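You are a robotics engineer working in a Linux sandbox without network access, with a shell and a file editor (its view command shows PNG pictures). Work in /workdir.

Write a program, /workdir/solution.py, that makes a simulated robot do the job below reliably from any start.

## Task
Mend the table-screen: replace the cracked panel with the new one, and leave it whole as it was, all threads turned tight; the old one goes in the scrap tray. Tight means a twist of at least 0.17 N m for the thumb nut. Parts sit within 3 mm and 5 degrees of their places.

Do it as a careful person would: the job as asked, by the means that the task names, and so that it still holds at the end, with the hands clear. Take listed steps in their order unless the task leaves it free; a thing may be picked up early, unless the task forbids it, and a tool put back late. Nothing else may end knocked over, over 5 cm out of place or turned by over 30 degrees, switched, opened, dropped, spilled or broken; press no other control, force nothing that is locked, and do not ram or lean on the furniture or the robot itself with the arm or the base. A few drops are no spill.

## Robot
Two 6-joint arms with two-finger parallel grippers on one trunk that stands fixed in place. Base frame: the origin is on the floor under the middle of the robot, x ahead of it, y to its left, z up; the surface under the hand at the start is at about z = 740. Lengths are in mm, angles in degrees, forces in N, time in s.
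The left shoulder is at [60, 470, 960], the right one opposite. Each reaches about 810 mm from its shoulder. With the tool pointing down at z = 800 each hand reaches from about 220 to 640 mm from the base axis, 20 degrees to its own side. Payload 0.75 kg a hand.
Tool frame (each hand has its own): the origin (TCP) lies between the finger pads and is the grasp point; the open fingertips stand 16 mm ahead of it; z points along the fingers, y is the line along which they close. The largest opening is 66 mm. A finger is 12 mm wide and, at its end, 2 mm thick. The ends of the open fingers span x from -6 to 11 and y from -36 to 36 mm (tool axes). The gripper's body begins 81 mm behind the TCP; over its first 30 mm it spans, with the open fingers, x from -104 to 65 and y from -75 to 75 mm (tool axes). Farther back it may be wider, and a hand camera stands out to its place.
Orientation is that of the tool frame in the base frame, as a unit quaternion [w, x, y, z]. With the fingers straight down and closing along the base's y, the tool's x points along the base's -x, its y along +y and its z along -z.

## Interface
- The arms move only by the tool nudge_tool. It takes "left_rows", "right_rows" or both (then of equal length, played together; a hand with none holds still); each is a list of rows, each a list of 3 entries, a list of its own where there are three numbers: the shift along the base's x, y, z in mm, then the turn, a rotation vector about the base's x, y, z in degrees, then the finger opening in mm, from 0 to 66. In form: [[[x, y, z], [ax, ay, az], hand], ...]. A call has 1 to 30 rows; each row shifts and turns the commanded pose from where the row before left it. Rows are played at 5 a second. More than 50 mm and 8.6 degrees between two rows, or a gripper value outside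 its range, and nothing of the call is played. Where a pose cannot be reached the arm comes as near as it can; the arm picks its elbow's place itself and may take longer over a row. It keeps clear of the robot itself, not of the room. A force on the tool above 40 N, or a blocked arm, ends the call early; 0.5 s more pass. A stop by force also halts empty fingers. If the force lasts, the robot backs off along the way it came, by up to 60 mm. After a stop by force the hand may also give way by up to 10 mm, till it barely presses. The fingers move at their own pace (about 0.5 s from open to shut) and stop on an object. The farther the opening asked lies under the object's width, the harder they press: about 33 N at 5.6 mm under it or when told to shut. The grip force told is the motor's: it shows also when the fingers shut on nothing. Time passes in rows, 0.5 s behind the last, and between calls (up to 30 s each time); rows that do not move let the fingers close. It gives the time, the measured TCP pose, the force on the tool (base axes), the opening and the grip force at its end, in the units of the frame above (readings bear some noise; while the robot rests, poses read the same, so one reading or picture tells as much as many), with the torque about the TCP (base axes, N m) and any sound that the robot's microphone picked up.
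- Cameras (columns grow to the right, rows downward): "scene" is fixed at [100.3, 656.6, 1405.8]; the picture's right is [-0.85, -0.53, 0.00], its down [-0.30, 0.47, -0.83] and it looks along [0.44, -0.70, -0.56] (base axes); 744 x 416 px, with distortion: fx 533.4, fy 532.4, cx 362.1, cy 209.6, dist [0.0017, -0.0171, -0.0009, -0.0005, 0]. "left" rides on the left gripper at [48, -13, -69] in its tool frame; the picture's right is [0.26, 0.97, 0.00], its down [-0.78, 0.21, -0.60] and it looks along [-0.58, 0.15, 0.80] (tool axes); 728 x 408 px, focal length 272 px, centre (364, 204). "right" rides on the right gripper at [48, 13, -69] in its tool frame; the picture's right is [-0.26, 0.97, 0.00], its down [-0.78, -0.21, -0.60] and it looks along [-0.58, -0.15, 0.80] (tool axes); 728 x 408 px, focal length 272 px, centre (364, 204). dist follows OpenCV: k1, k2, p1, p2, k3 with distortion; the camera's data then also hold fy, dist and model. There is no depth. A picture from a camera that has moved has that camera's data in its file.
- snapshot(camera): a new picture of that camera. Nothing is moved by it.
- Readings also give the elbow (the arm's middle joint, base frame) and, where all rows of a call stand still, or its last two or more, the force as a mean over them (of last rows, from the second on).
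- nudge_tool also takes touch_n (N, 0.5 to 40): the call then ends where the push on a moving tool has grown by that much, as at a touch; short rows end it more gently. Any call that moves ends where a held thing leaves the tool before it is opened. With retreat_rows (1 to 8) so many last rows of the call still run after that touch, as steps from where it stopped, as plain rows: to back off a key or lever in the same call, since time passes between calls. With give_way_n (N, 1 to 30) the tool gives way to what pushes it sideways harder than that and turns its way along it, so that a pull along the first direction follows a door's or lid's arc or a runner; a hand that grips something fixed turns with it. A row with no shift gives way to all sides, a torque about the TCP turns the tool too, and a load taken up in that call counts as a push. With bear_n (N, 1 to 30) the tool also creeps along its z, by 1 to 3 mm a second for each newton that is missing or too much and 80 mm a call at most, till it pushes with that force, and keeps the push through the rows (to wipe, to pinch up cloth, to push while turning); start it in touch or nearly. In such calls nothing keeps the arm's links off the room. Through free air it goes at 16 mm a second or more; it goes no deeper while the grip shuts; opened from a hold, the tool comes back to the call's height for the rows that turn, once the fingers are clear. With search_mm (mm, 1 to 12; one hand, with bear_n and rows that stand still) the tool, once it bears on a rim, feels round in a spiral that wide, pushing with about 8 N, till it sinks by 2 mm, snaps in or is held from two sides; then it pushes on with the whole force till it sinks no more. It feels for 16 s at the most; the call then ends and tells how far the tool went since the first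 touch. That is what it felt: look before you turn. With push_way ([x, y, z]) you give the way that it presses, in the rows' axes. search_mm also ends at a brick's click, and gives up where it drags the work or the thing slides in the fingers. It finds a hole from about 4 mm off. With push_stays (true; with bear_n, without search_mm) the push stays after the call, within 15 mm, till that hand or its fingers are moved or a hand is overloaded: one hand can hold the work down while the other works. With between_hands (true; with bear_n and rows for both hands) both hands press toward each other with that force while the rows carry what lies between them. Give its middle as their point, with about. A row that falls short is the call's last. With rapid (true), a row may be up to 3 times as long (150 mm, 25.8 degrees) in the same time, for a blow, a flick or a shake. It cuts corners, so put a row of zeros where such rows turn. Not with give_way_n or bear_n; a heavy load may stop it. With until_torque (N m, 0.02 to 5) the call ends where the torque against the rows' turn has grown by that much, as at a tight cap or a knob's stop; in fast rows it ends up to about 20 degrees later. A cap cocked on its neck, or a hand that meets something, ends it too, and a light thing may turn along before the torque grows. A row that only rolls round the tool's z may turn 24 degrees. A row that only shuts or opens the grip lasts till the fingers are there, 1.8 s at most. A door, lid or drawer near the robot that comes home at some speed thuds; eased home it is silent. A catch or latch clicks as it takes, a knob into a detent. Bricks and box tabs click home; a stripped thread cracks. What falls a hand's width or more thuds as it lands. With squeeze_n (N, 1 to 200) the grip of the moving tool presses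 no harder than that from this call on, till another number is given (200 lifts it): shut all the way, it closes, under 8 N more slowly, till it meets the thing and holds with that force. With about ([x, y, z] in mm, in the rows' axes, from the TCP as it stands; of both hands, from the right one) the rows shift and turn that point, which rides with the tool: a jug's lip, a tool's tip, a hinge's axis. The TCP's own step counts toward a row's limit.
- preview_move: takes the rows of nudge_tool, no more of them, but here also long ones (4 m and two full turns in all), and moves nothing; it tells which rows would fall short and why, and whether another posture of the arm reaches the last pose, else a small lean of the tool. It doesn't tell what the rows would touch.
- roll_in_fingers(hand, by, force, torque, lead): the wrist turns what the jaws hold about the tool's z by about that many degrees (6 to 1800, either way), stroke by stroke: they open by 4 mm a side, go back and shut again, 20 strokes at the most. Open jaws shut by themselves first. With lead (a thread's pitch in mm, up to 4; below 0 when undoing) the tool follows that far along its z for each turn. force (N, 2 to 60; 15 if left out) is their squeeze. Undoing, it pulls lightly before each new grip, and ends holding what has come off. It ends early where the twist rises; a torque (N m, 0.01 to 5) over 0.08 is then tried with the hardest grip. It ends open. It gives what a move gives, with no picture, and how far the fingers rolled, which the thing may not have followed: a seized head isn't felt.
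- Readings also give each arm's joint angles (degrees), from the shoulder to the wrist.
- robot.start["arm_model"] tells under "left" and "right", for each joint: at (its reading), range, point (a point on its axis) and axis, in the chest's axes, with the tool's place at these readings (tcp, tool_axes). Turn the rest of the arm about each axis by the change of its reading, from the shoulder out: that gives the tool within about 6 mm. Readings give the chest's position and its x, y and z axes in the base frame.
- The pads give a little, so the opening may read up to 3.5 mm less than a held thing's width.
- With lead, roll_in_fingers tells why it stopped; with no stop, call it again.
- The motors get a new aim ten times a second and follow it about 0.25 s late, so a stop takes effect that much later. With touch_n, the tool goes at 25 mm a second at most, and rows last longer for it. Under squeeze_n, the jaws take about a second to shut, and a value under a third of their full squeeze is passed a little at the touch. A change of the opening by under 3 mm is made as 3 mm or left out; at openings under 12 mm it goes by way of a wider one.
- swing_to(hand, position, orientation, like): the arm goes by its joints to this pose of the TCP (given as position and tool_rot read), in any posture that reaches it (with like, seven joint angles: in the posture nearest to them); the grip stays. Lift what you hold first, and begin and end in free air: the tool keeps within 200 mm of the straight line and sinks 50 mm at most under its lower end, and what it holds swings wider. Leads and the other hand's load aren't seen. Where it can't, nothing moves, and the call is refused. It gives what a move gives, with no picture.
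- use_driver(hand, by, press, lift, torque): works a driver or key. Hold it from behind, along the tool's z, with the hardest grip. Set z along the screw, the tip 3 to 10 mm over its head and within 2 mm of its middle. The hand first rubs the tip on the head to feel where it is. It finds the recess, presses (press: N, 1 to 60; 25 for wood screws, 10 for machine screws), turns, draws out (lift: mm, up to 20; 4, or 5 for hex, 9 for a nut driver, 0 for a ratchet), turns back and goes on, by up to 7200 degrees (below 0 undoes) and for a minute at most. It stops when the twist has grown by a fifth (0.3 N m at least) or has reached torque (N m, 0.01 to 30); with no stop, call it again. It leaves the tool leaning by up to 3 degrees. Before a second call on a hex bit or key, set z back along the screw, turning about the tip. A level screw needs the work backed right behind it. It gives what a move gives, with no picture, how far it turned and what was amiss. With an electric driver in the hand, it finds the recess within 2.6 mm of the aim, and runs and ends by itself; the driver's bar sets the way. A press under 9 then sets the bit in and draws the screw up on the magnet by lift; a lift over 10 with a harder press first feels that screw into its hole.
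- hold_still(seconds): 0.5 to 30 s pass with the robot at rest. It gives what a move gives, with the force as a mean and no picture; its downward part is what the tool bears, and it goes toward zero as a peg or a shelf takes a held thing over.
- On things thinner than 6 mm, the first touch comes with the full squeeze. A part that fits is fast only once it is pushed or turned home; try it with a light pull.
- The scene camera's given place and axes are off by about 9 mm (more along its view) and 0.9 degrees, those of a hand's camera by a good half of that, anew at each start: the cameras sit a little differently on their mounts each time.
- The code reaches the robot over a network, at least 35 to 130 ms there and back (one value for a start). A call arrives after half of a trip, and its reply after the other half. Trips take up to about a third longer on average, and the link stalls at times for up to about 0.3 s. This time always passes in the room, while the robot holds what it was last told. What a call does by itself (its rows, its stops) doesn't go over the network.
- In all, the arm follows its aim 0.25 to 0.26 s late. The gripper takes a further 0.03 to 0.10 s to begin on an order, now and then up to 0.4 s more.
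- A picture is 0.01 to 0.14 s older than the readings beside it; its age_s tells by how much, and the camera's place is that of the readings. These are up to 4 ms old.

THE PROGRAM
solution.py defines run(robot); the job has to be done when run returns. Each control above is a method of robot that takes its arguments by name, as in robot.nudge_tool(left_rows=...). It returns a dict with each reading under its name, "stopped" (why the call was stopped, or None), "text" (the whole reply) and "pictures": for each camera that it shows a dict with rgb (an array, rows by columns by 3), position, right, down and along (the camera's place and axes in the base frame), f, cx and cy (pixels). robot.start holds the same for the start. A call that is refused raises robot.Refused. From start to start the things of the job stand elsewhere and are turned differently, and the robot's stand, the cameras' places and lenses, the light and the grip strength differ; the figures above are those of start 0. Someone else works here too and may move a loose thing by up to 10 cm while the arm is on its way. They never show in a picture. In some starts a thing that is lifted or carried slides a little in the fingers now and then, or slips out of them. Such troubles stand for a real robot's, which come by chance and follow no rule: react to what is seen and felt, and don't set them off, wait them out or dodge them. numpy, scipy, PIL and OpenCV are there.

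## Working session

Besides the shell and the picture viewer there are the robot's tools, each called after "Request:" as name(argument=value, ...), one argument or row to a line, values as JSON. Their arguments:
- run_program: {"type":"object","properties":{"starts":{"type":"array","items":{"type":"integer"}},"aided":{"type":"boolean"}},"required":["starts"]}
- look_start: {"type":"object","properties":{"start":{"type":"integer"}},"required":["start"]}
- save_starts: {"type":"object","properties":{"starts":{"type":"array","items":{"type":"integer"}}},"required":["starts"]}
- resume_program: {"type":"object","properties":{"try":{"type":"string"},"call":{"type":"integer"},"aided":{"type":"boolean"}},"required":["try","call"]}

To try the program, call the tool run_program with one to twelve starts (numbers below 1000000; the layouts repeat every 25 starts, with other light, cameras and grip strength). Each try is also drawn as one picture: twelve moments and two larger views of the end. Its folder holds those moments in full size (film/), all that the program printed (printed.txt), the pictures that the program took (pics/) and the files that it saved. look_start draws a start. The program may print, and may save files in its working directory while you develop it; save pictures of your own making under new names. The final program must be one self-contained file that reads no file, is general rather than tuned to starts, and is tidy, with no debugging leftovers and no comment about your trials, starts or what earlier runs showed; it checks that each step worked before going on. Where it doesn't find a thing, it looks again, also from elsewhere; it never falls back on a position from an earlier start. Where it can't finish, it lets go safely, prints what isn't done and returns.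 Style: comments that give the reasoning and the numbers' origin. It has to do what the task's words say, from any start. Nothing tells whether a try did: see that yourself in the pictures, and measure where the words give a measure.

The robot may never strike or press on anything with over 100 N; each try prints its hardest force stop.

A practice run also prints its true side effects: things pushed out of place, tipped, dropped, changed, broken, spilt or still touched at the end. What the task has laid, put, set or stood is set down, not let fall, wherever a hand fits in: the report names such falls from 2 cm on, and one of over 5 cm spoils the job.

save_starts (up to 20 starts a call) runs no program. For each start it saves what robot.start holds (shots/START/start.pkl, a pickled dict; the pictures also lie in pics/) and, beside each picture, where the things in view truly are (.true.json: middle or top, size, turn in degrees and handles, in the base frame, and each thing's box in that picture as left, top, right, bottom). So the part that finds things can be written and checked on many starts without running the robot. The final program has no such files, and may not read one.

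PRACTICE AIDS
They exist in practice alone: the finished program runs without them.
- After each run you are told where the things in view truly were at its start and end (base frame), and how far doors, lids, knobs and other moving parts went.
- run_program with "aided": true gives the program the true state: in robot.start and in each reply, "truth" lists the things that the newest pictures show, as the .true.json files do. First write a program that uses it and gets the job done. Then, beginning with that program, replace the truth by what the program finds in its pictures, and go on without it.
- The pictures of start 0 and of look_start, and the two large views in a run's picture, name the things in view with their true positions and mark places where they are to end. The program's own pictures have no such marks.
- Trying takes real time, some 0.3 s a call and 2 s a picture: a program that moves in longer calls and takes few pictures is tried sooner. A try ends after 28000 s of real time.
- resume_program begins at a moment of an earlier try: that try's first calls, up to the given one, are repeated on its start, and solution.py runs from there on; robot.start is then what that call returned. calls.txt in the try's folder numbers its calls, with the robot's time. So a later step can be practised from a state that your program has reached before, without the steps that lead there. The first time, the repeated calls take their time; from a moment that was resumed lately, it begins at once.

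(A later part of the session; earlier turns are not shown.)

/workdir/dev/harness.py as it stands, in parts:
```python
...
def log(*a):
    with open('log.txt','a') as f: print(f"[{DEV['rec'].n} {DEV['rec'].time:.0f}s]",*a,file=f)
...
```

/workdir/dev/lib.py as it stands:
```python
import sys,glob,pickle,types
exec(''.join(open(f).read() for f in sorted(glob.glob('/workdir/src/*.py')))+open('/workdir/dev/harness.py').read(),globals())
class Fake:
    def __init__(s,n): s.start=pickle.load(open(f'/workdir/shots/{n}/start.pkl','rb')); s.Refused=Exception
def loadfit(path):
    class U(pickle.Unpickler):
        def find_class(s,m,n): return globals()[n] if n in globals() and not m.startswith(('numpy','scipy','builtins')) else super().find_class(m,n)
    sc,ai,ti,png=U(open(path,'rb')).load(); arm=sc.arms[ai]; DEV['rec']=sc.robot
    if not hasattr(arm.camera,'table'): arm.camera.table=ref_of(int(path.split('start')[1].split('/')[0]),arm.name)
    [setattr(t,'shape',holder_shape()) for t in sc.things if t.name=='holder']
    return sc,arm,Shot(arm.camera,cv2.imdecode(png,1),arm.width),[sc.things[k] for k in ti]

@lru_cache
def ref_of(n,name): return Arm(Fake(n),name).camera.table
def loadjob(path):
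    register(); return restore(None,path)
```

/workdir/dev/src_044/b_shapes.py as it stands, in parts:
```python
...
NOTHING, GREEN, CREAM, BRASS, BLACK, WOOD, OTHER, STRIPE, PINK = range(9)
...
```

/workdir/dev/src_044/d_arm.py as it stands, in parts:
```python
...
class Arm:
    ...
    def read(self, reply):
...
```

```bash
cd /workdir; cut -c1-200 runs/045_start105/log.txt | grep -v CHECKP | head -90
```

```text
[0 0s] DROPS {}
[12 10s] STEP survey
[16 28s]   fit r 0.95 screen:1.00/47 rail:0.93/57 nutL:0.83/13 nutR:0.89/22 old:1.00/22 s1.3 screen(429.8,51.6,740.0|0.0 -0.0 0.8)
[18 39s]   fit r 0.96 screen:0.99/56 rail:0.94/28 nutL:0.89/11 nutR:0.95/21 old:0.97/18 s0.8 screen(429.6,50.5,740.0|-0.0 -0.0 0.7)
[20 48s]   fit r 0.92 screen:0.99/36 rail:0.90/55 nutL:0.78/13 nutR:0.82/17 old:1.00/21 s0.7 screen(429.8,50.3,740.0|-0.0 -0.0 0.6)
[23 64s]   fit l FAIL 0.56 screen:0.31/57 rail:0.55/30 nutL:0.90/20 nutR:0.64/10 old:0.95/18 s2.0 screen(429.8,50.3,740.0|-0.0 -0.0 0.6)
[25 71s]   fit l FAIL 0.52 screen:0.45/41 rail:0.56/52 nutL:0.65/10 nutR:0.84/15 old:0.28/20 s1.5 screen(429.8,50.3,740.0|-0.0 -0.0 0.6)
[28 82s]   fit r 1.00 tray:1.00/26 s1.0 tray(395.0,-192.9,739.9|0.0 -0.0 -2.1)
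[33 97s]   fit l 0.85 new:0.85/78 s2.1 new(390.9,227.4,748.0|0.0 -0.0 82.6)
[33 97s] STEP draw_near
[36 112s]   fit r 0.95 screen:0.96/60 rail:0.94/64 nutL:0.95/16 nutR:0.93/18 old:0.97/25 s0.7 screen(430.2,49.7,740.1|-0.1 -0.0 0.4)
[39 121s]   fit r 1.00 screen:1.00/9 rail:1.00/6 nutR:1.00/16 s1.2 screen(431.6,49.4,740.1|-0.1 -0.0 0.6)
[46 133s]   fit r 0.84 screen:1.00/6 rail:1.00/5 nutR:0.71/14 s0.9 screen(-16.4,0.1,137.1|97.5 97.9 45.2)
[46 133s] slid (420.1,38.8,740.2|0.1 0.1 0.1) to (419.8,40.3,740.0|-0.0 -0.0 0.6)
[51 139s]   fit r 0.94 screen:1.00/9 rail:1.00/7 nutR:0.86/11 s1.3 screen(420.0,38.7,740.0|-0.0 0.0 0.3)
[51 139s] STEP unscrew left thumb nut
[54 152s]   fit l FAIL 0.46 screen:0.37/56 rail:0.43/56 nutL:0.25/3 nutR:0.90/15 old:0.47/24 s2.1 screen(420.0,38.7,740.0|-0.0 0.0 0.3)
[56 157s]   fit l FAIL 0.48 screen:0.33/54 rail:0.56/55 nutL:0.69/7 nutR:0.86/15 old:0.33/22 s0.7 screen(440.0,28.8,740.0|0.0 0.0 0.0)
[58 165s]   fit l FAIL 0.50 screen:0.52/54 rail:0.46/57 nutL:0.67/9 nutR:0.79/16 old:0.28/23 s0.7 screen(440.0,28.8,740.0|0.0 0.0 0.0)
[60 174s]   fit l FAIL 0.60 screen:0.35/40 rail:0.50/48 nutL:0.80/21 nutR:0.80/12 old:1.00/21 s1.1 screen(430.0,38.8,740.0|0.0 0.0 9.0)
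[62 186s]   fit l FAIL 0.52 screen:0.62/53 rail:0.45/47 nutL:0.73/7 nutR:0.85/13 old:0.17/22 s0.7 screen(438.0,36.0,740.0|0.0 0.0 0.0)
[64 201s]   fit l 0.67 screen:0.47/43 rail:0.60/48 nutL:0.87/21 nutR:0.81/12 old:0.97/20 s0.6 screen(438.1,33.4,740.0|-0.0 -0.0 -0.5)
[67 211s]   fit l FAIL 0.39 screen:0.31/19 rail:0.37/52 nutL:0.78/34 old:0.08/36 s1.6 screen(438.1,33.4,740.0|-0.0 -0.0 -0.5)
[68 211s]   fit l FAIL 0.38 screen:0.23/23 rail:0.35/52 nutL:0.81/34 old:0.11/37 s1.3 screen(438.1,33.4,740.0|-0.0 -0.0 -0.5)
[68 211s] TROUBLE the screen isn't seen where it should be
[68 211s] STEP recover
[74 222s]   fit l FAIL 0.47 screen:0.42/56 rail:0.45/52 nutL:0.93/18 old:0.31/26 s2.5 screen(438.1,33.4,740.0|-0.0 -0.0 -0.5)
[76 228s]   fit l FAIL 0.45 screen:0.44/54 rail:0.46/51 nutL:0.79/16 old:0.19/23 s1.9 screen(438.1,33.4,740.0|0.0 0.0 0.0)
[78 234s]   fit l FAIL 0.45 screen:0.47/54 rail:0.45/51 nutL:0.73/10 old:0.26/23 s0.8 screen(438.1,33.4,740.0|0.0 0.0 0.0)
[80 244s]   fit l 0.62 screen:0.36/41 rail:0.54/47 nutL:0.85/21 nutR:0.82/12 old:0.94/21 s1.1 screen(438.3,34.7,740.0|0.0 0.0 -0.1)
[80 244s] STEP unscrew left thumb nut
[82 260s]   fit l FAIL 0.45 screen:0.40/60 rail:0.43/51 nutL:0.93/17 old:0.28/25 s0.9 screen(438.3,34.7,740.0|0.0 0.0 -0.1)
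[84 266s]   fit l FAIL 0.45 screen:0.48/54 rail:0.38/49 nutL:0.87/17 nutR:0.30/2 old:0.22/23 s1.7 screen(438.3,34.6,740.0|0.0 0.0 0.0)
[86 274s]   fit l FAIL 0.46 screen:0.51/54 rail:0.43/49 nutL:0.64/10 old:0.34/23 s0.7 screen(438.3,34.6,740.0|0.0 0.0 0.0)
[88 282s]   fit l FAIL 0.57 screen:0.31/40 rail:0.47/47 nutL:0.80/21 nutR:0.82/12 old:0.97/21 s0.4 screen(438.3,34.6,740.0|0.0 0.0 0.0)
[90 291s]   fit l FAIL 0.51 screen:0.54/53 rail:0.56/49 nutL:0.66/7 nutR:0.10/0 old:0.28/23 s0.7 screen(438.0,36.0,740.0|0.0 0.0 0.0)
[92 303s]   fit l 0.61 screen:0.35/43 rail:0.57/48 nutL:0.81/21 nutR:0.83/12 old:0.95/21 s0.4 screen(438.8,34.8,740.0|-0.0 -0.0 -0.2)
[95 313s]   fit l FAIL 0.35 screen:0.19/31 rail:0.33/53 nutL:0.82/34 old:0.08/37 s1.4 screen(438.8,34.8,740.0|-0.0 -0.0 -0.2)
[96 313s]   fit l FAIL 0.37 screen:0.22/26 rail:0.37/53 nutL:0.82/34 old:0.05/37 s1.3 screen(438.8,34.8,740.0|-0.0 -0.0 -0.2)
[96 313s] TROUBLE the screen isn't seen where it should be
[96 313s] STEP recover
[102 323s]   fit l FAIL 0.49 screen:0.35/59 rail:0.48/52 nutL:0.96/18 old:0.50/25 s1.0 screen(438.8,34.8,740.0|-0.0 -0.0 -0.2)
[104 328s]   fit l FAIL 0.47 screen:0.35/54 rail:0.56/51 nutL:0.79/16 nutR:0.51/3 old:0.31/23 s1.1 screen(438.8,34.8,740.0|0.0 0.0 0.0)
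[106 334s]   fit l FAIL 0.44 screen:0.55/55 rail:0.40/50 nutL:0.67/10 old:0.20/23 s0.8 screen(438.8,34.8,740.0|0.0 0.0 0.0)
[108 341s]   fit l 0.60 screen:0.33/41 rail:0.51/47 nutL:0.85/21 nutR:0.79/12 old:1.00/21 s0.5 screen(438.1,34.2,740.0|0.0 -0.0 -0.2)
[108 341s] STEP unscrew left thumb nut
[110 355s]   fit l FAIL 0.50 screen:0.42/59 rail:0.37/52 nutL:0.87/18 old:0.69/25 s1.1 screen(438.1,34.2,740.0|0.0 -0.0 -0.2)
[112 360s]   fit l FAIL 0.44 screen:0.40/54 rail:0.42/51 nutL:0.84/16 old:0.28/23 s1.1 screen(438.1,34.2,740.0|0.0 0.0 0.0)
[114 368s]   fit l FAIL 0.44 screen:0.53/55 rail:0.37/49 nutL:0.69/10 old:0.25/23 s0.8 screen(438.1,34.2,740.0|0.0 0.0 0.0)
[116 377s]   fit l 0.62 screen:0.38/41 rail:0.52/47 nutL:0.85/21 nutR:0.79/12 old:0.98/21 s0.3 screen(438.0,34.3,740.0|0.0 0.0 -0.1)
[119 389s]   fit l FAIL 0.34 screen:0.15/33 rail:0.32/50 nutL:0.73/34 old:0.16/37 s1.3 screen(438.0,34.3,740.0|0.0 0.0 -0.1)
[120 389s]   fit l FAIL 0.33 screen:0.17/33 rail:0.29/50 nutL:0.78/34 old:0.11/37 s1.0 screen(438.0,34.3,740.0|0.0 0.0 -0.1)
[120 389s] TROUBLE the screen isn't seen where it should be
[120 389s] STEP recover
[126 399s]   fit l FAIL 0.45 screen:0.47/54 rail:0.42/49 nutL:0.89/16 old:0.17/25 s2.1 screen(438.0,34.3,740.0|0.0 0.0 -0.1)
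[128 402s]   fit l FAIL 0.46 screen:0.34/53 rail:0.42/51 nutL:0.80/16 nutR:0.72/4 old:0.47/23 s0.9 screen(438.0,34.3,740.0|0.0 0.0 0.0)
[130 411s]   fit l FAIL 0.45 screen:0.52/54 rail:0.44/50 nutL:0.62/10 old:0.20/23 s0.8 screen(438.0,34.3,740.0|0.0 0.0 0.0)
[132 421s]   fit l 0.63 screen:0.39/40 rail:0.55/47 nutL:0.86/21 nutR:0.75/12 old:1.00/21 s0.4 screen(438.4,34.5,740.0|0.0 0.0 -0.1)
[132 421s] STEP unscrew left thumb nut
[134 432s]   fit l FAIL 0.46 screen:0.35/59 rail:0.50/50 nutL:0.98/17 old:0.28/25 s1.0 screen(438.4,34.5,740.0|0.0 0.0 -0.1)
[136 438s]   fit l FAIL 0.40 screen:0.32/54 rail:0.44/52 nutL:0.80/16 nutR:0.81/4 old:0.11/23 s1.1 screen(438.4,34.5,740.0|0.0 0.0 0.0)
[138 446s]   fit l FAIL 0.45 screen:0.54/55 rail:0.36/50 nutL:0.66/10 old:0.36/23 s0.8 screen(438.4,34.5,740.0|0.0 0.0 0.0)
[140 456s]   fit l 0.62 screen:0.35/41 rail:0.53/47 nutL:0.89/21 nutR:0.82/12 old:0.98/21 s0.3 screen(438.4,34.5,740.0|0.0 -0.0 -0.1)
[143 466s]   fit l FAIL 0.34 screen:0.16/32 rail:0.34/51 nutL:0.75/34 old:0.11/37 s1.1 screen(438.4,34.5,740.0|0.0 -0.0 -0.1)
[144 466s]   fit l FAIL 0.35 screen:0.18/32 rail:0.33/51 nutL:0.78/34 old:0.11/37 s1.2 screen(438.4,34.5,740.0|0.0 -0.0 -0.1)
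[144 466s] TROUBLE the screen isn't seen where it should be
[144 466s] STEP recover
[150 476s]   fit l FAIL 0.42 screen:0.24/59 rail:0.56/52 nutL:0.95/18 old:0.22/25 s0.9 screen(438.4,34.5,740.0|0.0 -0.0 -0.1)
[152 481s]   fit l FAIL 0.48 screen:0.36/54 rail:0.48/50 nutL:0.85/16 nutR:0.41/2 old:0.44/23 s1.2 screen(438.4,34.5,740.0|0.0 0.0 0.0)
[154 488s]   fit l FAIL 0.46 screen:0.55/54 rail:0.46/49 nutL:0.64/10 old:0.14/23 s0.8 screen(438.4,34.5,740.0|0.0 0.0 0.0)
[156 496s]   fit l 0.61 screen:0.37/41 rail:0.51/47 nutL:0.83/21 nutR:0.76/12 old:1.00/21 s0.8 screen(438.6,35.1,740.0|0.0 0.0 -0.1)
[156 496s] STEP unscrew left thumb nut
[158 508s]   fit l FAIL 0.44 screen:0.31/59 rail:0.51/52 nutL:0.87/18 old:0.31/25 s1.1 screen(438.6,35.1,740.0|0.0 0.0 -0.1)
[160 513s]   fit l FAIL 0.52 screen:0.43/54 rail:0.48/51 nutL:0.77/16 old:0.64/23 s0.9 screen(438.6,35.1,740.0|0.0 0.0 0.0)
[162 519s]   fit l FAIL 0.41 screen:0.50/54 rail:0.37/49 nutL:0.61/10 old:0.20/23 s0.9 screen(438.6,35.1,740.0|0.0 0.0 0.0)
[164 529s]   fit l FAIL 0.59 screen:0.33/41 rail:0.49/47 nutL:0.85/21 nutR:0.79/12 old:0.97/21 s0.2 screen(438.6,35.1,740.0|0.0 0.0 0.0)
[166 539s]   fit l FAIL 0.47 screen:0.59/53 rail:0.37/50 nutL:0.66/7 nutR:0.29/2 old:0.31/23 s0.7 screen(438.0,36.0,740.0|0.0 0.0 0.0)
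[168 552s]   fit l 0.67 screen:0.43/43 rail:0.65/48 nutL:0.83/21 nutR:0.82/12 old:0.98/21 s0.5 screen(439.1,35.7,740.0|-0.0 -0.0 -0.0)
[171 564s]   fit l FAIL 0.36 screen:0.20/33 rail:0.35/51 nutL:0.82/34 old:0.11/37 s1.2 screen(439.1,35.7,740.0|-0.0 -0.0 -0.0)
[172 564s]   fit l FAIL 0.36 screen:0.20/33 rail:0.33/51 nutL:0.82/34 old:0.14/37 s0.9 screen(439.1,35.7,740.0|-0.0 -0.0 -0.0)
[172 564s] TROUBLE the screen isn't seen where it should be
[172 564s] EST screen(439.1,35.7,740.0|-0.0 -0.0 -0.0) new(387.9,231.6,748.0|0.0 -0.0 83.9) tray(395.3,-192.6,739.9|-0.0 -0.0 -2.1)
```

```bash
cd /workdir; cat dev/sheet.py; ls runs/045_start105/pics | head -20; python3 - <<'E'
import cv2,glob,numpy as np
d='runs/045_start105/'
fs=[glob.glob(d+f'L{n:04d}_*.jpg')[0] for n in (23,25,54,67)]
ims=[cv2.imread(f) for f in fs]
cv2.imwrite('/tmp/g.png',np.vstack([np.hstack(ims[:2]),np.hstack(ims[2:])]))
E
```

```text
import cv2,numpy as np,sys,glob
d=sys.argv[1]; ims=[cv2.imread(sorted(glob.glob(f'{d}/L{int(n):04d}_*.jpg'))[-1]) for n in sys.argv[2:]]
if len(ims)%2: ims.append(ims[0]*0)
cv2.imwrite('/tmp/g.png',np.vstack([np.hstack(ims[i:i+2]) for i in range(0,len(ims),2)]))
000_left.json
000_left.png
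000_right.json
000_right.png
000_scene.json
000_scene.png
003_left.json
003_left.png
005_left.json
005_left.png
010_right.json
010_right.png
012_right.json
012_right.png
016_right.json
016_right.png
019_right.json
019_right.png
022_right.json
022_right.png
```

View /tmp/g.png

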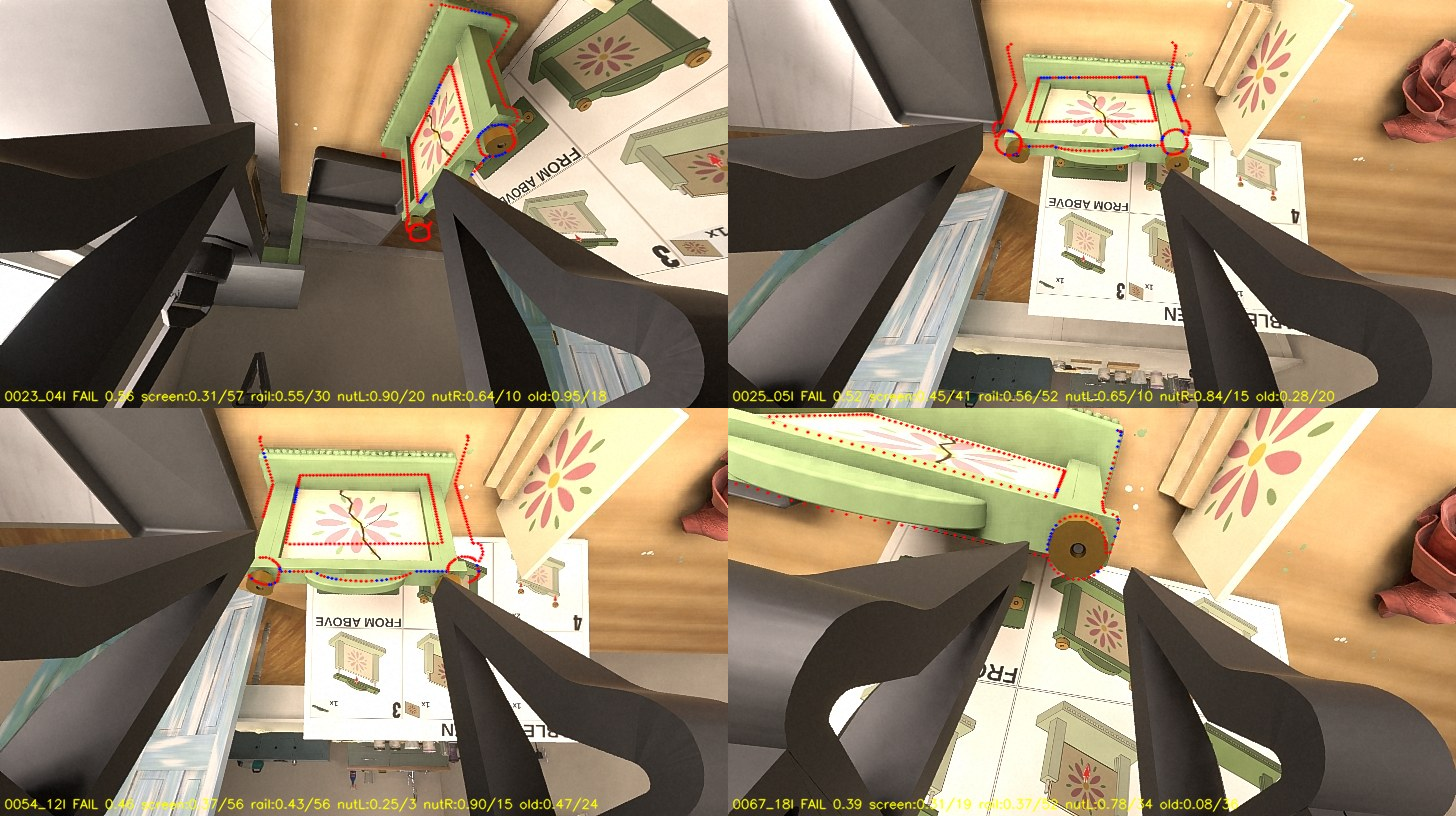

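```bash
cd /workdir; cat dev/paints.py; cat > /tmp/t.py <<'E'
exec(open('/workdir/dev/lib.py').read())
ims=[]
for n in (54,67):
    sc,arm,shot,things=loadfit(glob.glob(f'/workdir/runs/045_start105/L{n:04d}_*.pkl')[0])
    print(arm.camera.table, sc.arms[1].camera.table, shot.rgb.max((0,1)))
    p=np.dstack([shot.paint[BRASS],shot.paint[GREEN],shot.paint[CREAM]])*255
    ims.append(np.hstack([shot.rgb,p]))
    soft = cv2.GaussianBlur(shot.rgb, (0, 0), 0.8) + 6
    red, light, blue = np.moveaxis(np.log(soft / arm.camera.table), 2, 0)
    a, b = light - red, light - blue
    for name,(x,y) in ({'base':(360,68),'post':(280,110),'rail':(320,165),'panel':(410,95),'table':(360,20),'nut':(262,172),'new':(520,130),'paper':(450,290)} if n==54 else {'base':(350,20),'post':(370,60),'rail':(290,115),'crest':(100,75),'panel':(300,70),'table':(420,130),'nut':(360,125),'new':(500,150)}).items():
        print(name,soft[y,x].round()-6,'a %.2f b %.2f l %.2f'%(a[y,x],b[y,x],light[y,x]))
cv2.imwrite('/tmp/g.png',np.uint8(np.vstack(ims))[...,::-1])
E
OMP_NUM_THREADS=1 python3 /tmp/t.py
```

```text
exec(open('/workdir/dev/lib.py').read())
out=[]
for n in map(int,sys.argv[1:]):
    r=Fake(n); row=[]
    for h in('left','right'):
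        A=Arm(r,h); rgb=r.start['pictures'][h]['rgb']; sup=A.camera.calibrate([(rgb,A.width)]); s=Shot(A.camera,rgb,A.width)
        p=s.paint; im=sum(m[...,None]*np.array(c) for m,c in((p[GREEN],(0,255,0)),(p[CREAM],(255,255,255)),(p[BRASS],(255,0,0)),(p[BLACK],(0,0,255)),(s.wood,(110,80,0))))
        im[s.mask>0]=30; a=rgb.copy(); cv2.putText(a,f'{n}{h[0]} {sup:.2f}',(5,30),0,1,(255,255,0),2); row+=[a,np.uint8(np.clip(im,0,255))]
    out.append(cv2.resize(np.hstack(row),None,fx=.62,fy=.62,interpolation=cv2.INTER_AREA))
cv2.imwrite('/tmp/g.png',np.vstack(out)[...,::-1])
[260.14 218.74 147.02] [220.61 186.16 130.81] [255. 255. 255.]
base [198. 213. 138.] a 0.24 b 0.02 l 0.00
post [216. 232. 154.] a 0.24 b -0.00 l 0.08
rail [177. 191. 125.] a 0.25 b 0.01 l -0.10
panel [255. 255. 208.] a 0.17 b -0.20 l 0.18
table [254. 220. 147.] a 0.03 b -0.00 l 0.03
nut [153. 108.  42.] a -0.16 b 0.46 l -0.65
new [254. 234. 179.] a 0.09 b -0.14 l 0.09
paper [113. 107.  98.] a 0.12 b -0.31 l -0.66
[260.14 218.74 147.02] [220.61 186.16 130.81] [255. 255. 255.]
base [202. 221. 144.] a 0.26 b 0.02 l 0.04
post [200. 214. 147.] a 0.24 b -0.03 l 0.01
rail [165. 180. 116.] a 0.26 b 0.02 l -0.16
crest [189. 205. 136.] a 0.25 b 0.00 l -0.04
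panel [255. 255. 253.] a 0.17 b -0.39 l 0.18
table [245. 190. 123.] a -0.08 b 0.02 l -0.11
nut [119.  85.  34.] a -0.15 b 0.43 l -0.88
new [255. 238. 187.] a 0.11 b -0.16 l 0.11
```

View /tmp/g.png

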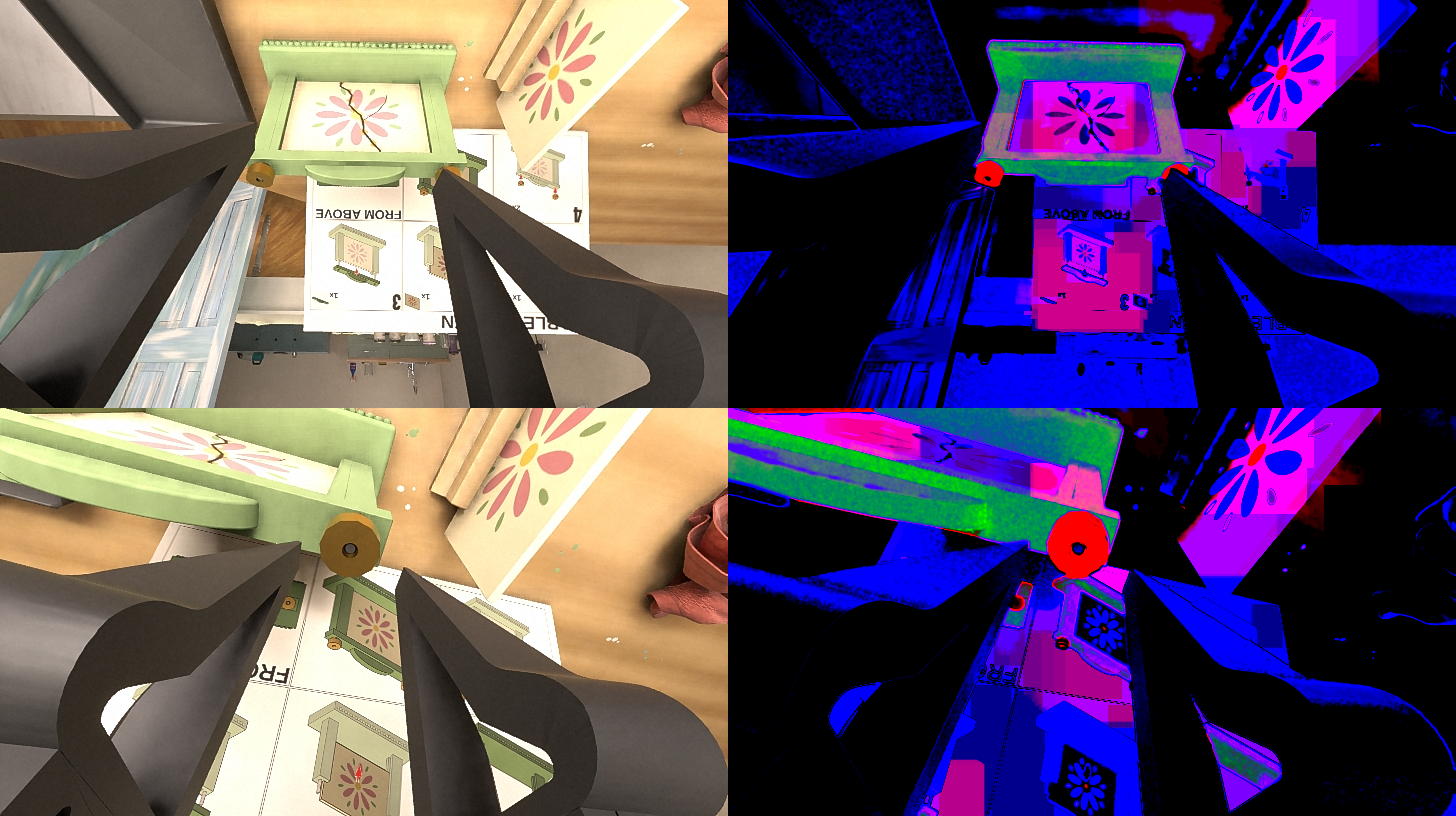

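```bash
cd /workdir; echo == 111; cut -c1-170 runs/045_start111/log.txt | grep -v 'CHECKP\|  fit\|twist' | tail -52 | head -44; echo == 120;  cut -c1-190 runs/045_start120/log.txt | grep -v 'CHECKP\|twist\|lies' | awk '/STEP fetch rail/{p=1} p' | head -75
```

```text
== 111
[260 731s] seen [  4.22   0.18   0.16  -0.2    4.72 119.73] [113.8  125.66]
[263 739s] seen [ -0.11   0.18  -0.07   0.79  -0.01 107.71] [107.87 107.56]
[265 744s] seen [ 0.5   0.24  0.15  0.45  1.34 59.8 ] [59.09 60.5 ]
[267 749s] seen [ 0.09 -0.17  0.17  0.69  0.31 -0.93] [-1.05 -0.8 ]
[271 754s] free [-0.05  0.01  0.03  0.3  -0.06 -0.44]
[271 754s] STEP fetch rail
[280 787s] STEP set_in left
[290 822s] seen [ 0.64  0.07  0.16  0.07  0.58 36.65] [35.75 37.56]
[292 825s] seen [-0.36 -0.53  0.14  0.29 -0.49 30.11] [30.61 29.61]
[298 834s] seen [-0.06 -0.19  0.13  0.53  0.4  17.61] [17.69 17.53]
[301 840s] seen [ 0.28 -0.09 -0.04  0.02  0.43 14.19] [13.8  14.59]
[303 843s] seen [ 0.06 -0.16  0.02  0.2   0.72 11.44] [11.35 11.53]
[305 847s] seen [ 0.18 -0.08  0.07  0.81  0.69 -0.71] [-0.97 -0.45]
[309 853s] free [-0.25  0.02 -0.05  0.48 -0.14 -0.75]
[309 853s] STEP fetch_nut left thumb nut
[312 868s] grip left 44 (261.2,-72.3,759.0|-0.0 -180.0 -0.0) off 0.0
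[320 885s] STEP start_nut left
[327 900s] hover [  0.32   0.5  118.53   0.24  -0.53  15.79]
[329 903s] settled [  0.12   0.53 118.51  -0.06  -0.15  17.25]
[330 906s] lowered [  0.05   0.56 118.52  -0.22   0.72   4.98]
[331 906s] seen [  0.84   0.32 118.25   0.8   -0.22   5.09]
[337 919s] stroke 0 156.37 (341.8,121.8,739.6|0.3 -0.3 2.6)
[342 929s] stroke 1 155.88 (341.5,122.0,739.7|0.3 -0.4 2.8)
[348 944s] stroke 2 154.98 (340.8,122.3,739.9|0.3 -0.4 2.7)
[349 946s] STEP fetch_nut right thumb nut
[351 954s] grip left 44 (342.8,420.2,759.0|0.0 -180.0 -0.0) off 8.537736462515939e-07
[359 970s] STEP start_nut left
[365 984s] hover [  0.33   0.55 105.04  -0.33   0.18  15.97]
[369 990s] settled [ -0.05   0.57 105.03   0.49  -0.42  16.49]
[370 994s] lowered [  0.01   0.42 104.95   0.53  -0.14   4.42]
[371 994s] seen [  0.4    0.49 104.89   0.02   0.49   4.97]
[377 1008s] stroke 0 157.49 (339.3,120.9,740.0|0.4 -0.3 4.6)
[383 1021s] stroke 1 156.66 (339.0,120.5,740.0|0.3 -0.3 4.4)
[391 1037s] stroke 2 155.73 (338.7,120.5,740.0|0.3 -0.4 4.3)
[398 1052s] stroke 3 154.95 (337.6,120.2,739.9|0.3 -0.4 3.7)
[399 1054s] STEP tighten left thumb nut
[418 1102s] stroke 0 154.65 (336.7,120.2,740.4|0.3 -0.2 3.8)
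[424 1116s] stroke 1 153.81 (336.0,120.4,740.5|0.3 -0.2 3.4)
[429 1126s] stroke 2 153.00 (335.9,120.1,740.6|0.3 -0.3 3.5)
[489 1183s] tight at 152.01640817089958
[494 1192s] STEP tighten right thumb nut
[494 1192s] TROUBLE there is no place where the arms reach all of the screen
[494 1192s] STEP recover
[501 1207s] STEP tighten right thumb nut
== 120
[279 716s] STEP fetch rail
[282 730s]   fit l 1.00 rail:1.00/80 s0.5 rail(271.3,21.9,740.0|0.0 0.0 0.3)
[285 741s]   fit l 1.00 rail:1.00/86 s0.9 rail(272.1,21.3,740.2|0.0 -0.0 0.5)
[290 752s] STEP set_in left
[294 762s]   fit r 0.92 rail:0.94/50 screen:0.93/82 new:0.88/44 s1.3 rail(0.1,0.2,18.7|-111.0 109.7 -29.6) screen(438.4,-4.4,740.4|0.1 -0.3 2.1)
[296 771s]   fit r 0.92 rail:0.92/38 screen:0.92/65 new:0.90/20 s2.1 rail(1.0,0.4,18.8|-111.2 110.1 -30.0) screen(439.2,-5.4,740.3|0.1 -0.3 2.2)
[299 777s]   fit r 0.91 rail:0.90/44 screen:0.91/76 new:0.90/34 s2.7 rail(0.5,0.5,18.9|-111.4 110.2 -30.0) screen(439.7,-5.0,740.7|0.0 -0.3 2.2)
[299 777s] seen [ 0.05  0.16 -0.27 -0.47 -0.35 35.63] [35.56 35.69]
[301 780s]   fit r 0.90 rail:0.97/44 screen:0.87/75 new:0.86/34 s1.7 rail(0.4,0.4,18.6|-111.3 110.4 -30.1) screen(439.9,-4.8,740.9|-0.0 -0.3 2.3)
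[301 780s] seen [-0.02  0.22 -0.08 -0.66  0.3  30.21] [30.23 30.18]
[304 786s]   fit r 0.90 rail:0.91/43 screen:0.89/70 new:0.92/31 s1.8 rail(0.8,0.3,18.5|-111.4 110.3 -29.2) screen(440.4,-3.9,741.0|-0.0 -0.4 2.3)
[304 786s] seen [-0.16 -0.58 -0.18 -0.19 -0.41 18.86] [19.09 18.64]
[307 791s]   fit r 0.95 rail:0.99/41 screen:0.91/67 new:1.00/12 s1.4 rail(0.5,0.2,17.9|-111.4 110.3 -29.7) screen(440.4,-3.4,741.1|-0.0 -0.4 2.4)
[307 791s] seen [ 0.33  0.09 -0.32 -0.29  0.37 13.93] [13.47 14.39]
[309 794s]   fit r 0.92 rail:0.89/38 screen:0.92/62 new:1.00/12 s1.7 rail(0.8,0.6,18.0|-111.4 109.8 -28.4) screen(440.6,-3.2,741.2|-0.0 -0.5 2.5)
[309 794s] seen [-0.2  -1.1  -0.01 -0.58 -0.38 10.93] [11.21 10.64]
[311 798s]   fit r 0.94 rail:0.96/32 screen:0.92/56 new:1.00/12 s1.2 rail(0.7,0.4,17.7|-111.4 110.0 -29.1) screen(440.9,-2.9,741.2|-0.0 -0.5 2.7)
[311 798s] seen [-0.28 -0.2  -0.65  0.71 -1.29  1.2 ] [1.59 0.82]
[315 803s]   fit r 0.94 screen:0.89/58 rail:0.99/48 new:1.00/12 s1.5 screen(440.9,-2.8,741.3|0.0 -0.4 2.7)
[315 803s] free [ 0.04  0.06 -0.04  0.43 -0.5   0.98]
[315 803s] STEP fetch_nut left thumb nut
[318 817s]   fit l 1.00 nutL:1.00/18 s0.7 nutL(318.5,-33.5,740.0|0.0 0.0 -90.3)
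[318 817s] grip left 44 (318.5,-33.5,759.0|0.0 -180.0 -0.0) off 0.0
[321 822s]   fit l 0.86 nutL:0.86/33 s0.5 nutL(319.0,-34.2,740.0|0.0 0.0 -90.1)
[323 826s]   fit l 0.93 nutL:0.93/37 s0.2 nutL(319.1,-34.3,740.0|0.0 0.0 -89.5)
[328 835s] STEP start_nut left
[330 840s]   fit l 0.70 nutL:1.00/20 screen:0.95/36 rail:0.21/53 new:1.00/37 s2.3 nutL(-0.1,0.0,17.6|0.0 -179.9 0.0) screen(441.0,-4.1,741.9|0.2 -0.3 2.9)
[332 844s]   fit l 0.94 nutL:0.95/19 screen:0.96/10 rail:0.92/21 s3.4 nutL(-0.1,0.0,17.6|0.0 180.0 0.0) screen(441.7,-4.5,741.6|0.2 -0.2 3.2)
[335 848s]   fit l 0.98 nutL:0.95/22 screen:1.00/12 rail:1.00/16 s1.5 nutL(-0.1,0.0,17.6|0.0 180.0 -0.0) screen(441.6,-4.5,741.7|0.2 -0.2 3.2)
[335 848s] hover [  0.44   0.12 116.64  -0.16  -0.02  15.43]
[336 850s] settled [  0.03   0.24 116.66   0.05  -0.03  16.73]
[337 854s] lowered [  0.06   0.47 116.65  -0.44   0.4    4.99]
[338 854s]   fit l 0.99 nutL:1.00/21 screen:1.00/11 rail:0.97/14 s1.0 nutL(-0.0,0.1,17.6|-0.0 -179.9 0.2) screen(441.4,-4.5,741.8|0.2 -0.2 3.3)
[338 854s] seen [  0.01   0.58 116.49   0.05   0.25   4.66]
[343 864s]   fit l 0.96 screen:1.00/13 rail:0.92/18 nutL:0.97/36 s1.2 screen(441.8,-4.9,741.7|0.2 -0.1 3.5)
[344 866s] stroke 0 156.22 (441.8,-4.9,741.7|0.2 -0.1 3.5)
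[349 876s]   fit l 0.93 screen:0.78/13 rail:0.89/18 nutL:1.00/36 s5.5 screen(450.4,-3.0,741.5|0.1 -0.1 9.3)
[350 879s] stroke 1 156.74 (450.4,-3.0,741.5|0.1 -0.1 9.3)
[355 890s]   fit l 0.89 screen:0.81/13 rail:0.82/22 nutL:0.95/37 s2.0 screen(452.4,-1.6,741.3|0.0 -0.2 9.9)
[356 892s] stroke 2 155.91 (452.4,-1.6,741.3|0.0 -0.2 9.9)
[361 903s]   fit l 0.92 screen:0.84/13 rail:0.87/22 nutL:0.98/37 s1.2 screen(452.3,-1.1,741.1|-0.1 -0.2 10.1)
[364 908s] stroke 3 155.32 (452.3,-1.1,741.1|-0.1 -0.2 10.1)
[365 910s] STEP fetch_nut right thumb nut
[368 922s]   fit r 1.00 nutR:1.00/18 s0.1 nutR(331.4,-89.0,740.0|-0.0 -0.0 90.2)
[368 922s] grip right 44 (331.4,-89.0,759.0|0.0 180.0 0.0) off 0.0
[371 928s]   fit r 0.84 nutR:0.84/36 s0.7 nutR(331.0,-89.1,740.2|0.0 -0.0 90.6)
[373 931s]   fit r 0.93 nutR:0.93/38 s0.3 nutR(331.2,-88.9,740.2|0.0 0.0 91.2)
[379 941s] STEP start_nut right
[381 947s]   fit r FAIL 0.52 nutR:0.91/22 screen:0.45/10 rail:0.31/36 s4.1 nutR(-1.7,0.0,17.6|0.0 180.0 0.0) screen(452.3,-1.1,741.1|-0.1 -0.2 10.1)
[382 947s]   fit r FAIL 0.53 nutR:0.91/22 screen:0.94/9 rail:0.22/39 s1.7 nutR(-1.7,0.0,17.6|0.0 180.0 0.0) screen(452.3,-1.1,741.1|-0.1 -0.2 10.1)
[382 947s] TROUBLE the right thumb nut or the screen isn't seen where it should be
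[382 947s] STEP recover
[387 959s]   fit l 0.70 screen:0.94/43 rail:0.22/45 nutL:0.94/16 new:1.00/22 s3.1 screen(447.6,-2.0,741.7|0.2 0.1 6.3)
[387 959s] STEP start_nut right
[390 969s]   fit r FAIL 0.56 nutR:0.71/17 screen:0.64/40 rail:0.15/51 new:0.97/37 s1.7 nutR(-1.7,0.0,17.6|0.0 180.0 0.0) screen(447.6,-2.0,741.7|0.2 0.1 6.3)
[391 969s]   fit r FAIL 0.53 nutR:0.67/18 screen:0.55/40 rail:0.14/51 new:0.97/37 s1.4 nutR(-1.7,0.0,17.6|0.0 180.0 0.0) screen(447.6,-2.0,741.7|0.2 0.1 6.3)
[391 969s] TROUBLE the right thumb nut or the screen isn't seen where it should be
[391 969s] STEP recover
[396 980s]   fit l 0.71 screen:0.97/42 rail:0.24/45 nutL:0.97/16 new:1.00/22 s1.5 screen(446.7,-2.0,741.8|0.3 0.2 6.3)
[396 980s] STEP start_nut right
[399 989s]   fit r FAIL 0.57 nutR:0.60/20 screen:0.72/40 rail:0.13/51 new:1.00/37 s1.3 nutR(-1.7,0.0,17.6|0.0 180.0 0.0) screen(446.7,-2.0,741.8|0.3 0.2 6.3)
[400 989s]   fit r FAIL 0.53 nutR:0.65/26 screen:0.57/40 rail:0.10/54 new:1.00/37 s1.9 nutR(-1.7,0.0,17.6|0.0 180.0 0.0) screen(446.7,-2.0,741.8|0.3 0.2 6.3)
[400 989s] TROUBLE the right thumb nut or the screen isn't seen where it should be
[400 989s] STEP recover
[405 998s]   fit l 0.73 screen:0.99/42 rail:0.27/46 nutL:1.00/16 new:1.00/22 s1.1 screen(446.3,-1.6,741.9|0.3 0.2 6.4)
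[405 998s] STEP start_nut right
[408 1006s]   fit r FAIL 0.54 nutR:0.77/27 screen:0.64/39 rail:0.10/59 new:0.97/37 s2.6 nutR(-1.7,0.0,17.6|0.0 180.0 0.0) screen(446.3,-1.6,741.9|0.3 0.2 6.4)
[409 1006s]   fit r FAIL 0.56 nutR:0.79/19 screen:0.69/40 rail:0.08/53 new:0.97/37 s1.7 nutR(-1.7,0.0,17.6|0.0 180.0 0.0) screen(446.3,-1.6,741.9|0.3 0.2 6.4)
[409 1006s] TROUBLE the right thumb nut or the screen isn't seen where it should be
[409 1006s] STEP recover
[414 1016s]   fit l 0.71 screen:0.95/42 rail:0.28/44 nutL:0.90/16 new:1.00/22 s0.8 screen(446.4,-1.3,742.0|0.4 0.3 6.5)
[414 1016s] STEP start_nut right
[417 1025s]   fit r FAIL 0.56 nutR:0.78/18 screen:0.65/40 rail:0.13/53 new:0.97/37 s1.5 nutR(-1.7,0.0,17.6|0.0 180.0 0.0) screen(446.4,-1.3,742.0|0.4 0.3 6.5)
[418 1025s]   fit r FAIL 0.53 nutR:0.74/19 screen:0.58/40 rail:0.11/53 new:0.97/37 s1.3 nutR(-1.7,0.0,17.6|0.0 180.0 0.0) screen(446.4,-1.3,742.0|0.4 0.3 6.5)
[418 1025s] TROUBLE the right thumb nut or the screen isn't seen where it should be
```

Request:
save_starts(
  starts=[200,201,202,203,204,205,206,207,208,209,210,211,212,213,214,215,216,217,218,219],
)

```text
shots/200: start.pkl, pics/000_scene.true.json, pics/000_right.true.json, pics/000_left.true.json
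shots/201: start.pkl, pics/000_scene.true.json, pics/000_right.true.json, pics/000_left.true.json
shots/202: start.pkl, pics/000_scene.true.json, pics/000_right.true.json, pics/000_left.true.json
shots/203: start.pkl, pics/000_scene.true.json, pics/000_right.true.json, pics/000_left.true.json
shots/204: start.pkl, pics/000_scene.true.json, pics/000_right.true.json, pics/000_left.true.json
shots/205: start.pkl, pics/000_scene.true.json, pics/000_right.true.json, pics/000_left.true.json
shots/206: start.pkl, pics/000_scene.true.json, pics/000_right.true.json, pics/000_left.true.json
shots/207: start.pkl, pics/000_scene.true.json, pics/000_right.true.json, pics/000_left.true.json
shots/208: start.pkl, pics/000_scene.true.json, pics/000_right.true.json, pics/000_left.true.json
shots/209: start.pkl, pics/000_scene.true.json, pics/000_right.true.json, pics/000_left.true.json
shots/210: start.pkl, pics/000_scene.true.json, pics/000_right.true.json, pics/000_left.true.json
shots/211: start.pkl, pics/000_scene.true.json, pics/000_right.true.json, pics/000_left.true.json
shots/212: start.pkl, pics/000_scene.true.json, pics/000_right.true.json, pics/000_left.true.json
shots/213: start.pkl, pics/000_scene.true.json, pics/000_right.true.json, pics/000_left.true.json
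shots/214: start.pkl, pics/000_scene.true.json, pics/000_right.true.json, pics/000_left.true.json
shots/215: start.pkl, pics/000_scene.true.json, pics/000_right.true.json, pics/000_left.true.json
shots/216: start.pkl, pics/000_scene.true.json, pics/000_right.true.json, pics/000_left.true.json
shots/217: start.pkl, pics/000_scene.true.json, pics/000_right.true.json, pics/000_left.true.json
shots/218: start.pkl, pics/000_scene.true.json, pics/000_right.true.json, pics/000_left.true.json
shots/219: start.pkl, pics/000_scene.true.json, pics/000_right.true.json, pics/000_left.true.json
```

```bash
cd /workdir; python3 dev/sheet.py runs/045_start120 299 304 311 315 330 381
```

```text
(no output)
```

View /tmp/g.png

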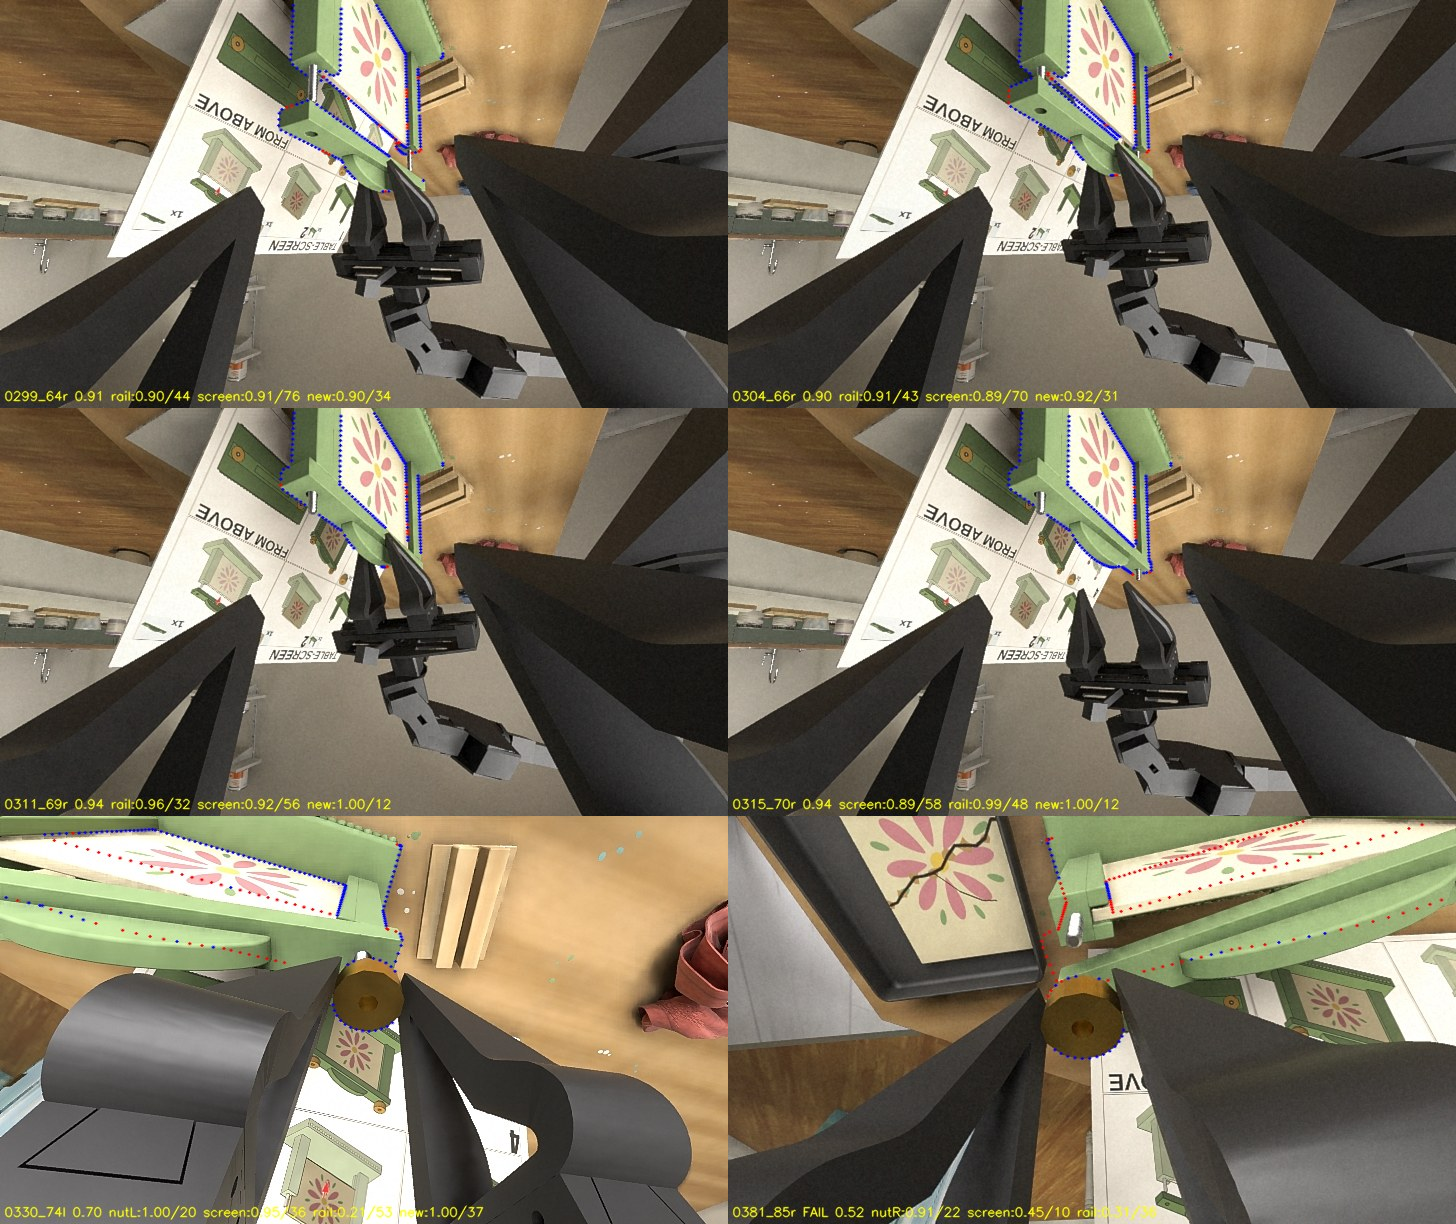

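```bash
cd /workdir; cat dev/calls.py; python3 dev/calls.py runs/045_start120 311 331 | cut -c1-260; python3 dev/sheet.py runs/045_start120 318 321 323 332; ls runs/045_start120/film
```

```text
import pickle,sys,glob
C,_=pickle.load(open(glob.glob(f'/workdir/runs/{sys.argv[1]}*/calls.pkl')[0] if '/' not in sys.argv[1] else sys.argv[1]+'/calls.pkl','rb'))
lo,hi=int(sys.argv[2]),int(sys.argv[3])
for n,name,k,r,t in C:
    if lo<=n<=hi:
        if name=='snapshot': print(n,'snap',k['camera']); continue
        a='left' if 'left_rows' in k or k.get('hand')=='left' else 'right'
        print(n,a[0],{x[:5]:((len(y),y[-1][2]) if 'rows' in x else y) for x,y in k.items()},r[a+'_position'],r[a+'_joint angles'],r[a+'_grip_width'],r[a+'_wrist_force'],str(t)[:90])
311 snap right
312 l {'left_': (1, 0.0)} [439.2, -4.0, 896.6] [45.9, 39.1, 0.0, 67.6, 22.2, 50.2, 127.2] 22.8 [-0.7, 0.0, -0.8] []
313 l {'left_': (1, 44.0)} [440.3, -4.5, 897.0] [45.9, 39.1, 0.0, 67.6, 22.1, 49.9, 127.1] 43.8 [3.6, -3.8, 0.6] []
314 l {'left_': (9, 44.0)} [440.5, -4.4, 944.0] [45.9, 36.5, 0.0, 63.0, 20.1, 56.4, 130.5] 43.8 [7.8, -7.4, 1.0] []
315 snap right
316 r {'right': (20, 66.0)} [234.3, -332.1, 1080.4] [36.3, -25.2, 0.0, 110.8, 2.4, 95.3, 37.2] 66.1 [0.3, -1.0, -0.5] []
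317 l {'left_': (25, 44.0)} [222.2, -45.5, 909.8] [81.0, 35.2, 0.0, 70.1, -25.1, 69.2, 72.4] 43.8 [-0.7, 3.4, -2.1] []
318 snap left
319 l {'left_': (1, 44.0)} [222.3, -45.7, 910.3] [81.0, 35.2, 0.0, 70.0, -25.1, 69.3, 72.4] 43.8 [-1.0, 4.0, -2.1] []
320 l {'left_': (9, 44.0)} [317.7, -44.9, 807.2] [64.2, 53.7, 0.0, 52.4, -2.4, 70.9, 64.1] 43.8 [-3.4, 7.3, -0.1] []
321 snap left
322 l {'left_': (8, 44.0)} [314.4, -44.9, 776.9] [64.4, 56.3, 0.0, 53.3, -2.2, 67.8, 64.3] 43.8 [1.2, -4.6, -0.4] []
323 snap left
324 l {'left_': (8, 44.0)} [318.3, -45.6, 758.7] [64.2, 58.6, 0.0, 52.3, -2.5, 66.4, 65.0] 43.8 [-3.3, 5.4, -1.3] []
325 l {'left_': (3, 44.0)} [317.1, -46.5, 757.8] [64.3, 58.6, 0.0, 52.4, -2.4, 66.1, 65.0] 43.8 [3.2, -8.4, -1.4] []
326 l {'left_': (3, 44.0)} [316.4, -45.5, 756.7] [64.3, 58.6, 0.0, 52.7, -2.4, 66.1, 65.0] 43.8 [1.5, -4.6, -1.2] []
327 l {'left_': (1, 0.0), 'squee': 200} [316.5, -45.5, 756.8] [64.3, 58.6, 0.0, 52.7, -2.4, 66.1, 65.0] 23.8 [2.4, -4.7, 0.2] []
328 l {'left_': (8, 0.0)} [316.3, -45.4, 795.1] [64.4, 55.1, 0.0, 52.0, -2.4, 70.4, 64.8] 23.8 [2.9, -5.6, -1.7] []
329 l {'left_': (17, 0.0)} [437.4, 74.5, 936.3] [47.4, 39.6, 0.0, 53.9, -2.8, 83.7, 50.2] 23.8 [7.3, -7.3, 1.8] []
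330 snap left
331 l {'left_': (6, 0.0)} [436.9, 74.1, 936.6] [47.4, 39.5, 0.0, 53.9, -2.7, 83.7, 167.6] 23.8 [1.1, -1.5, -0.3] []
00_0s.png
01_35s.png
02_85s.png
03_119s.png
04_153s.png
05_233s.png
06_324s.png
07_455s.png
08_576s.png
09_713s.png
10_987s.png
11_1047s.png
```

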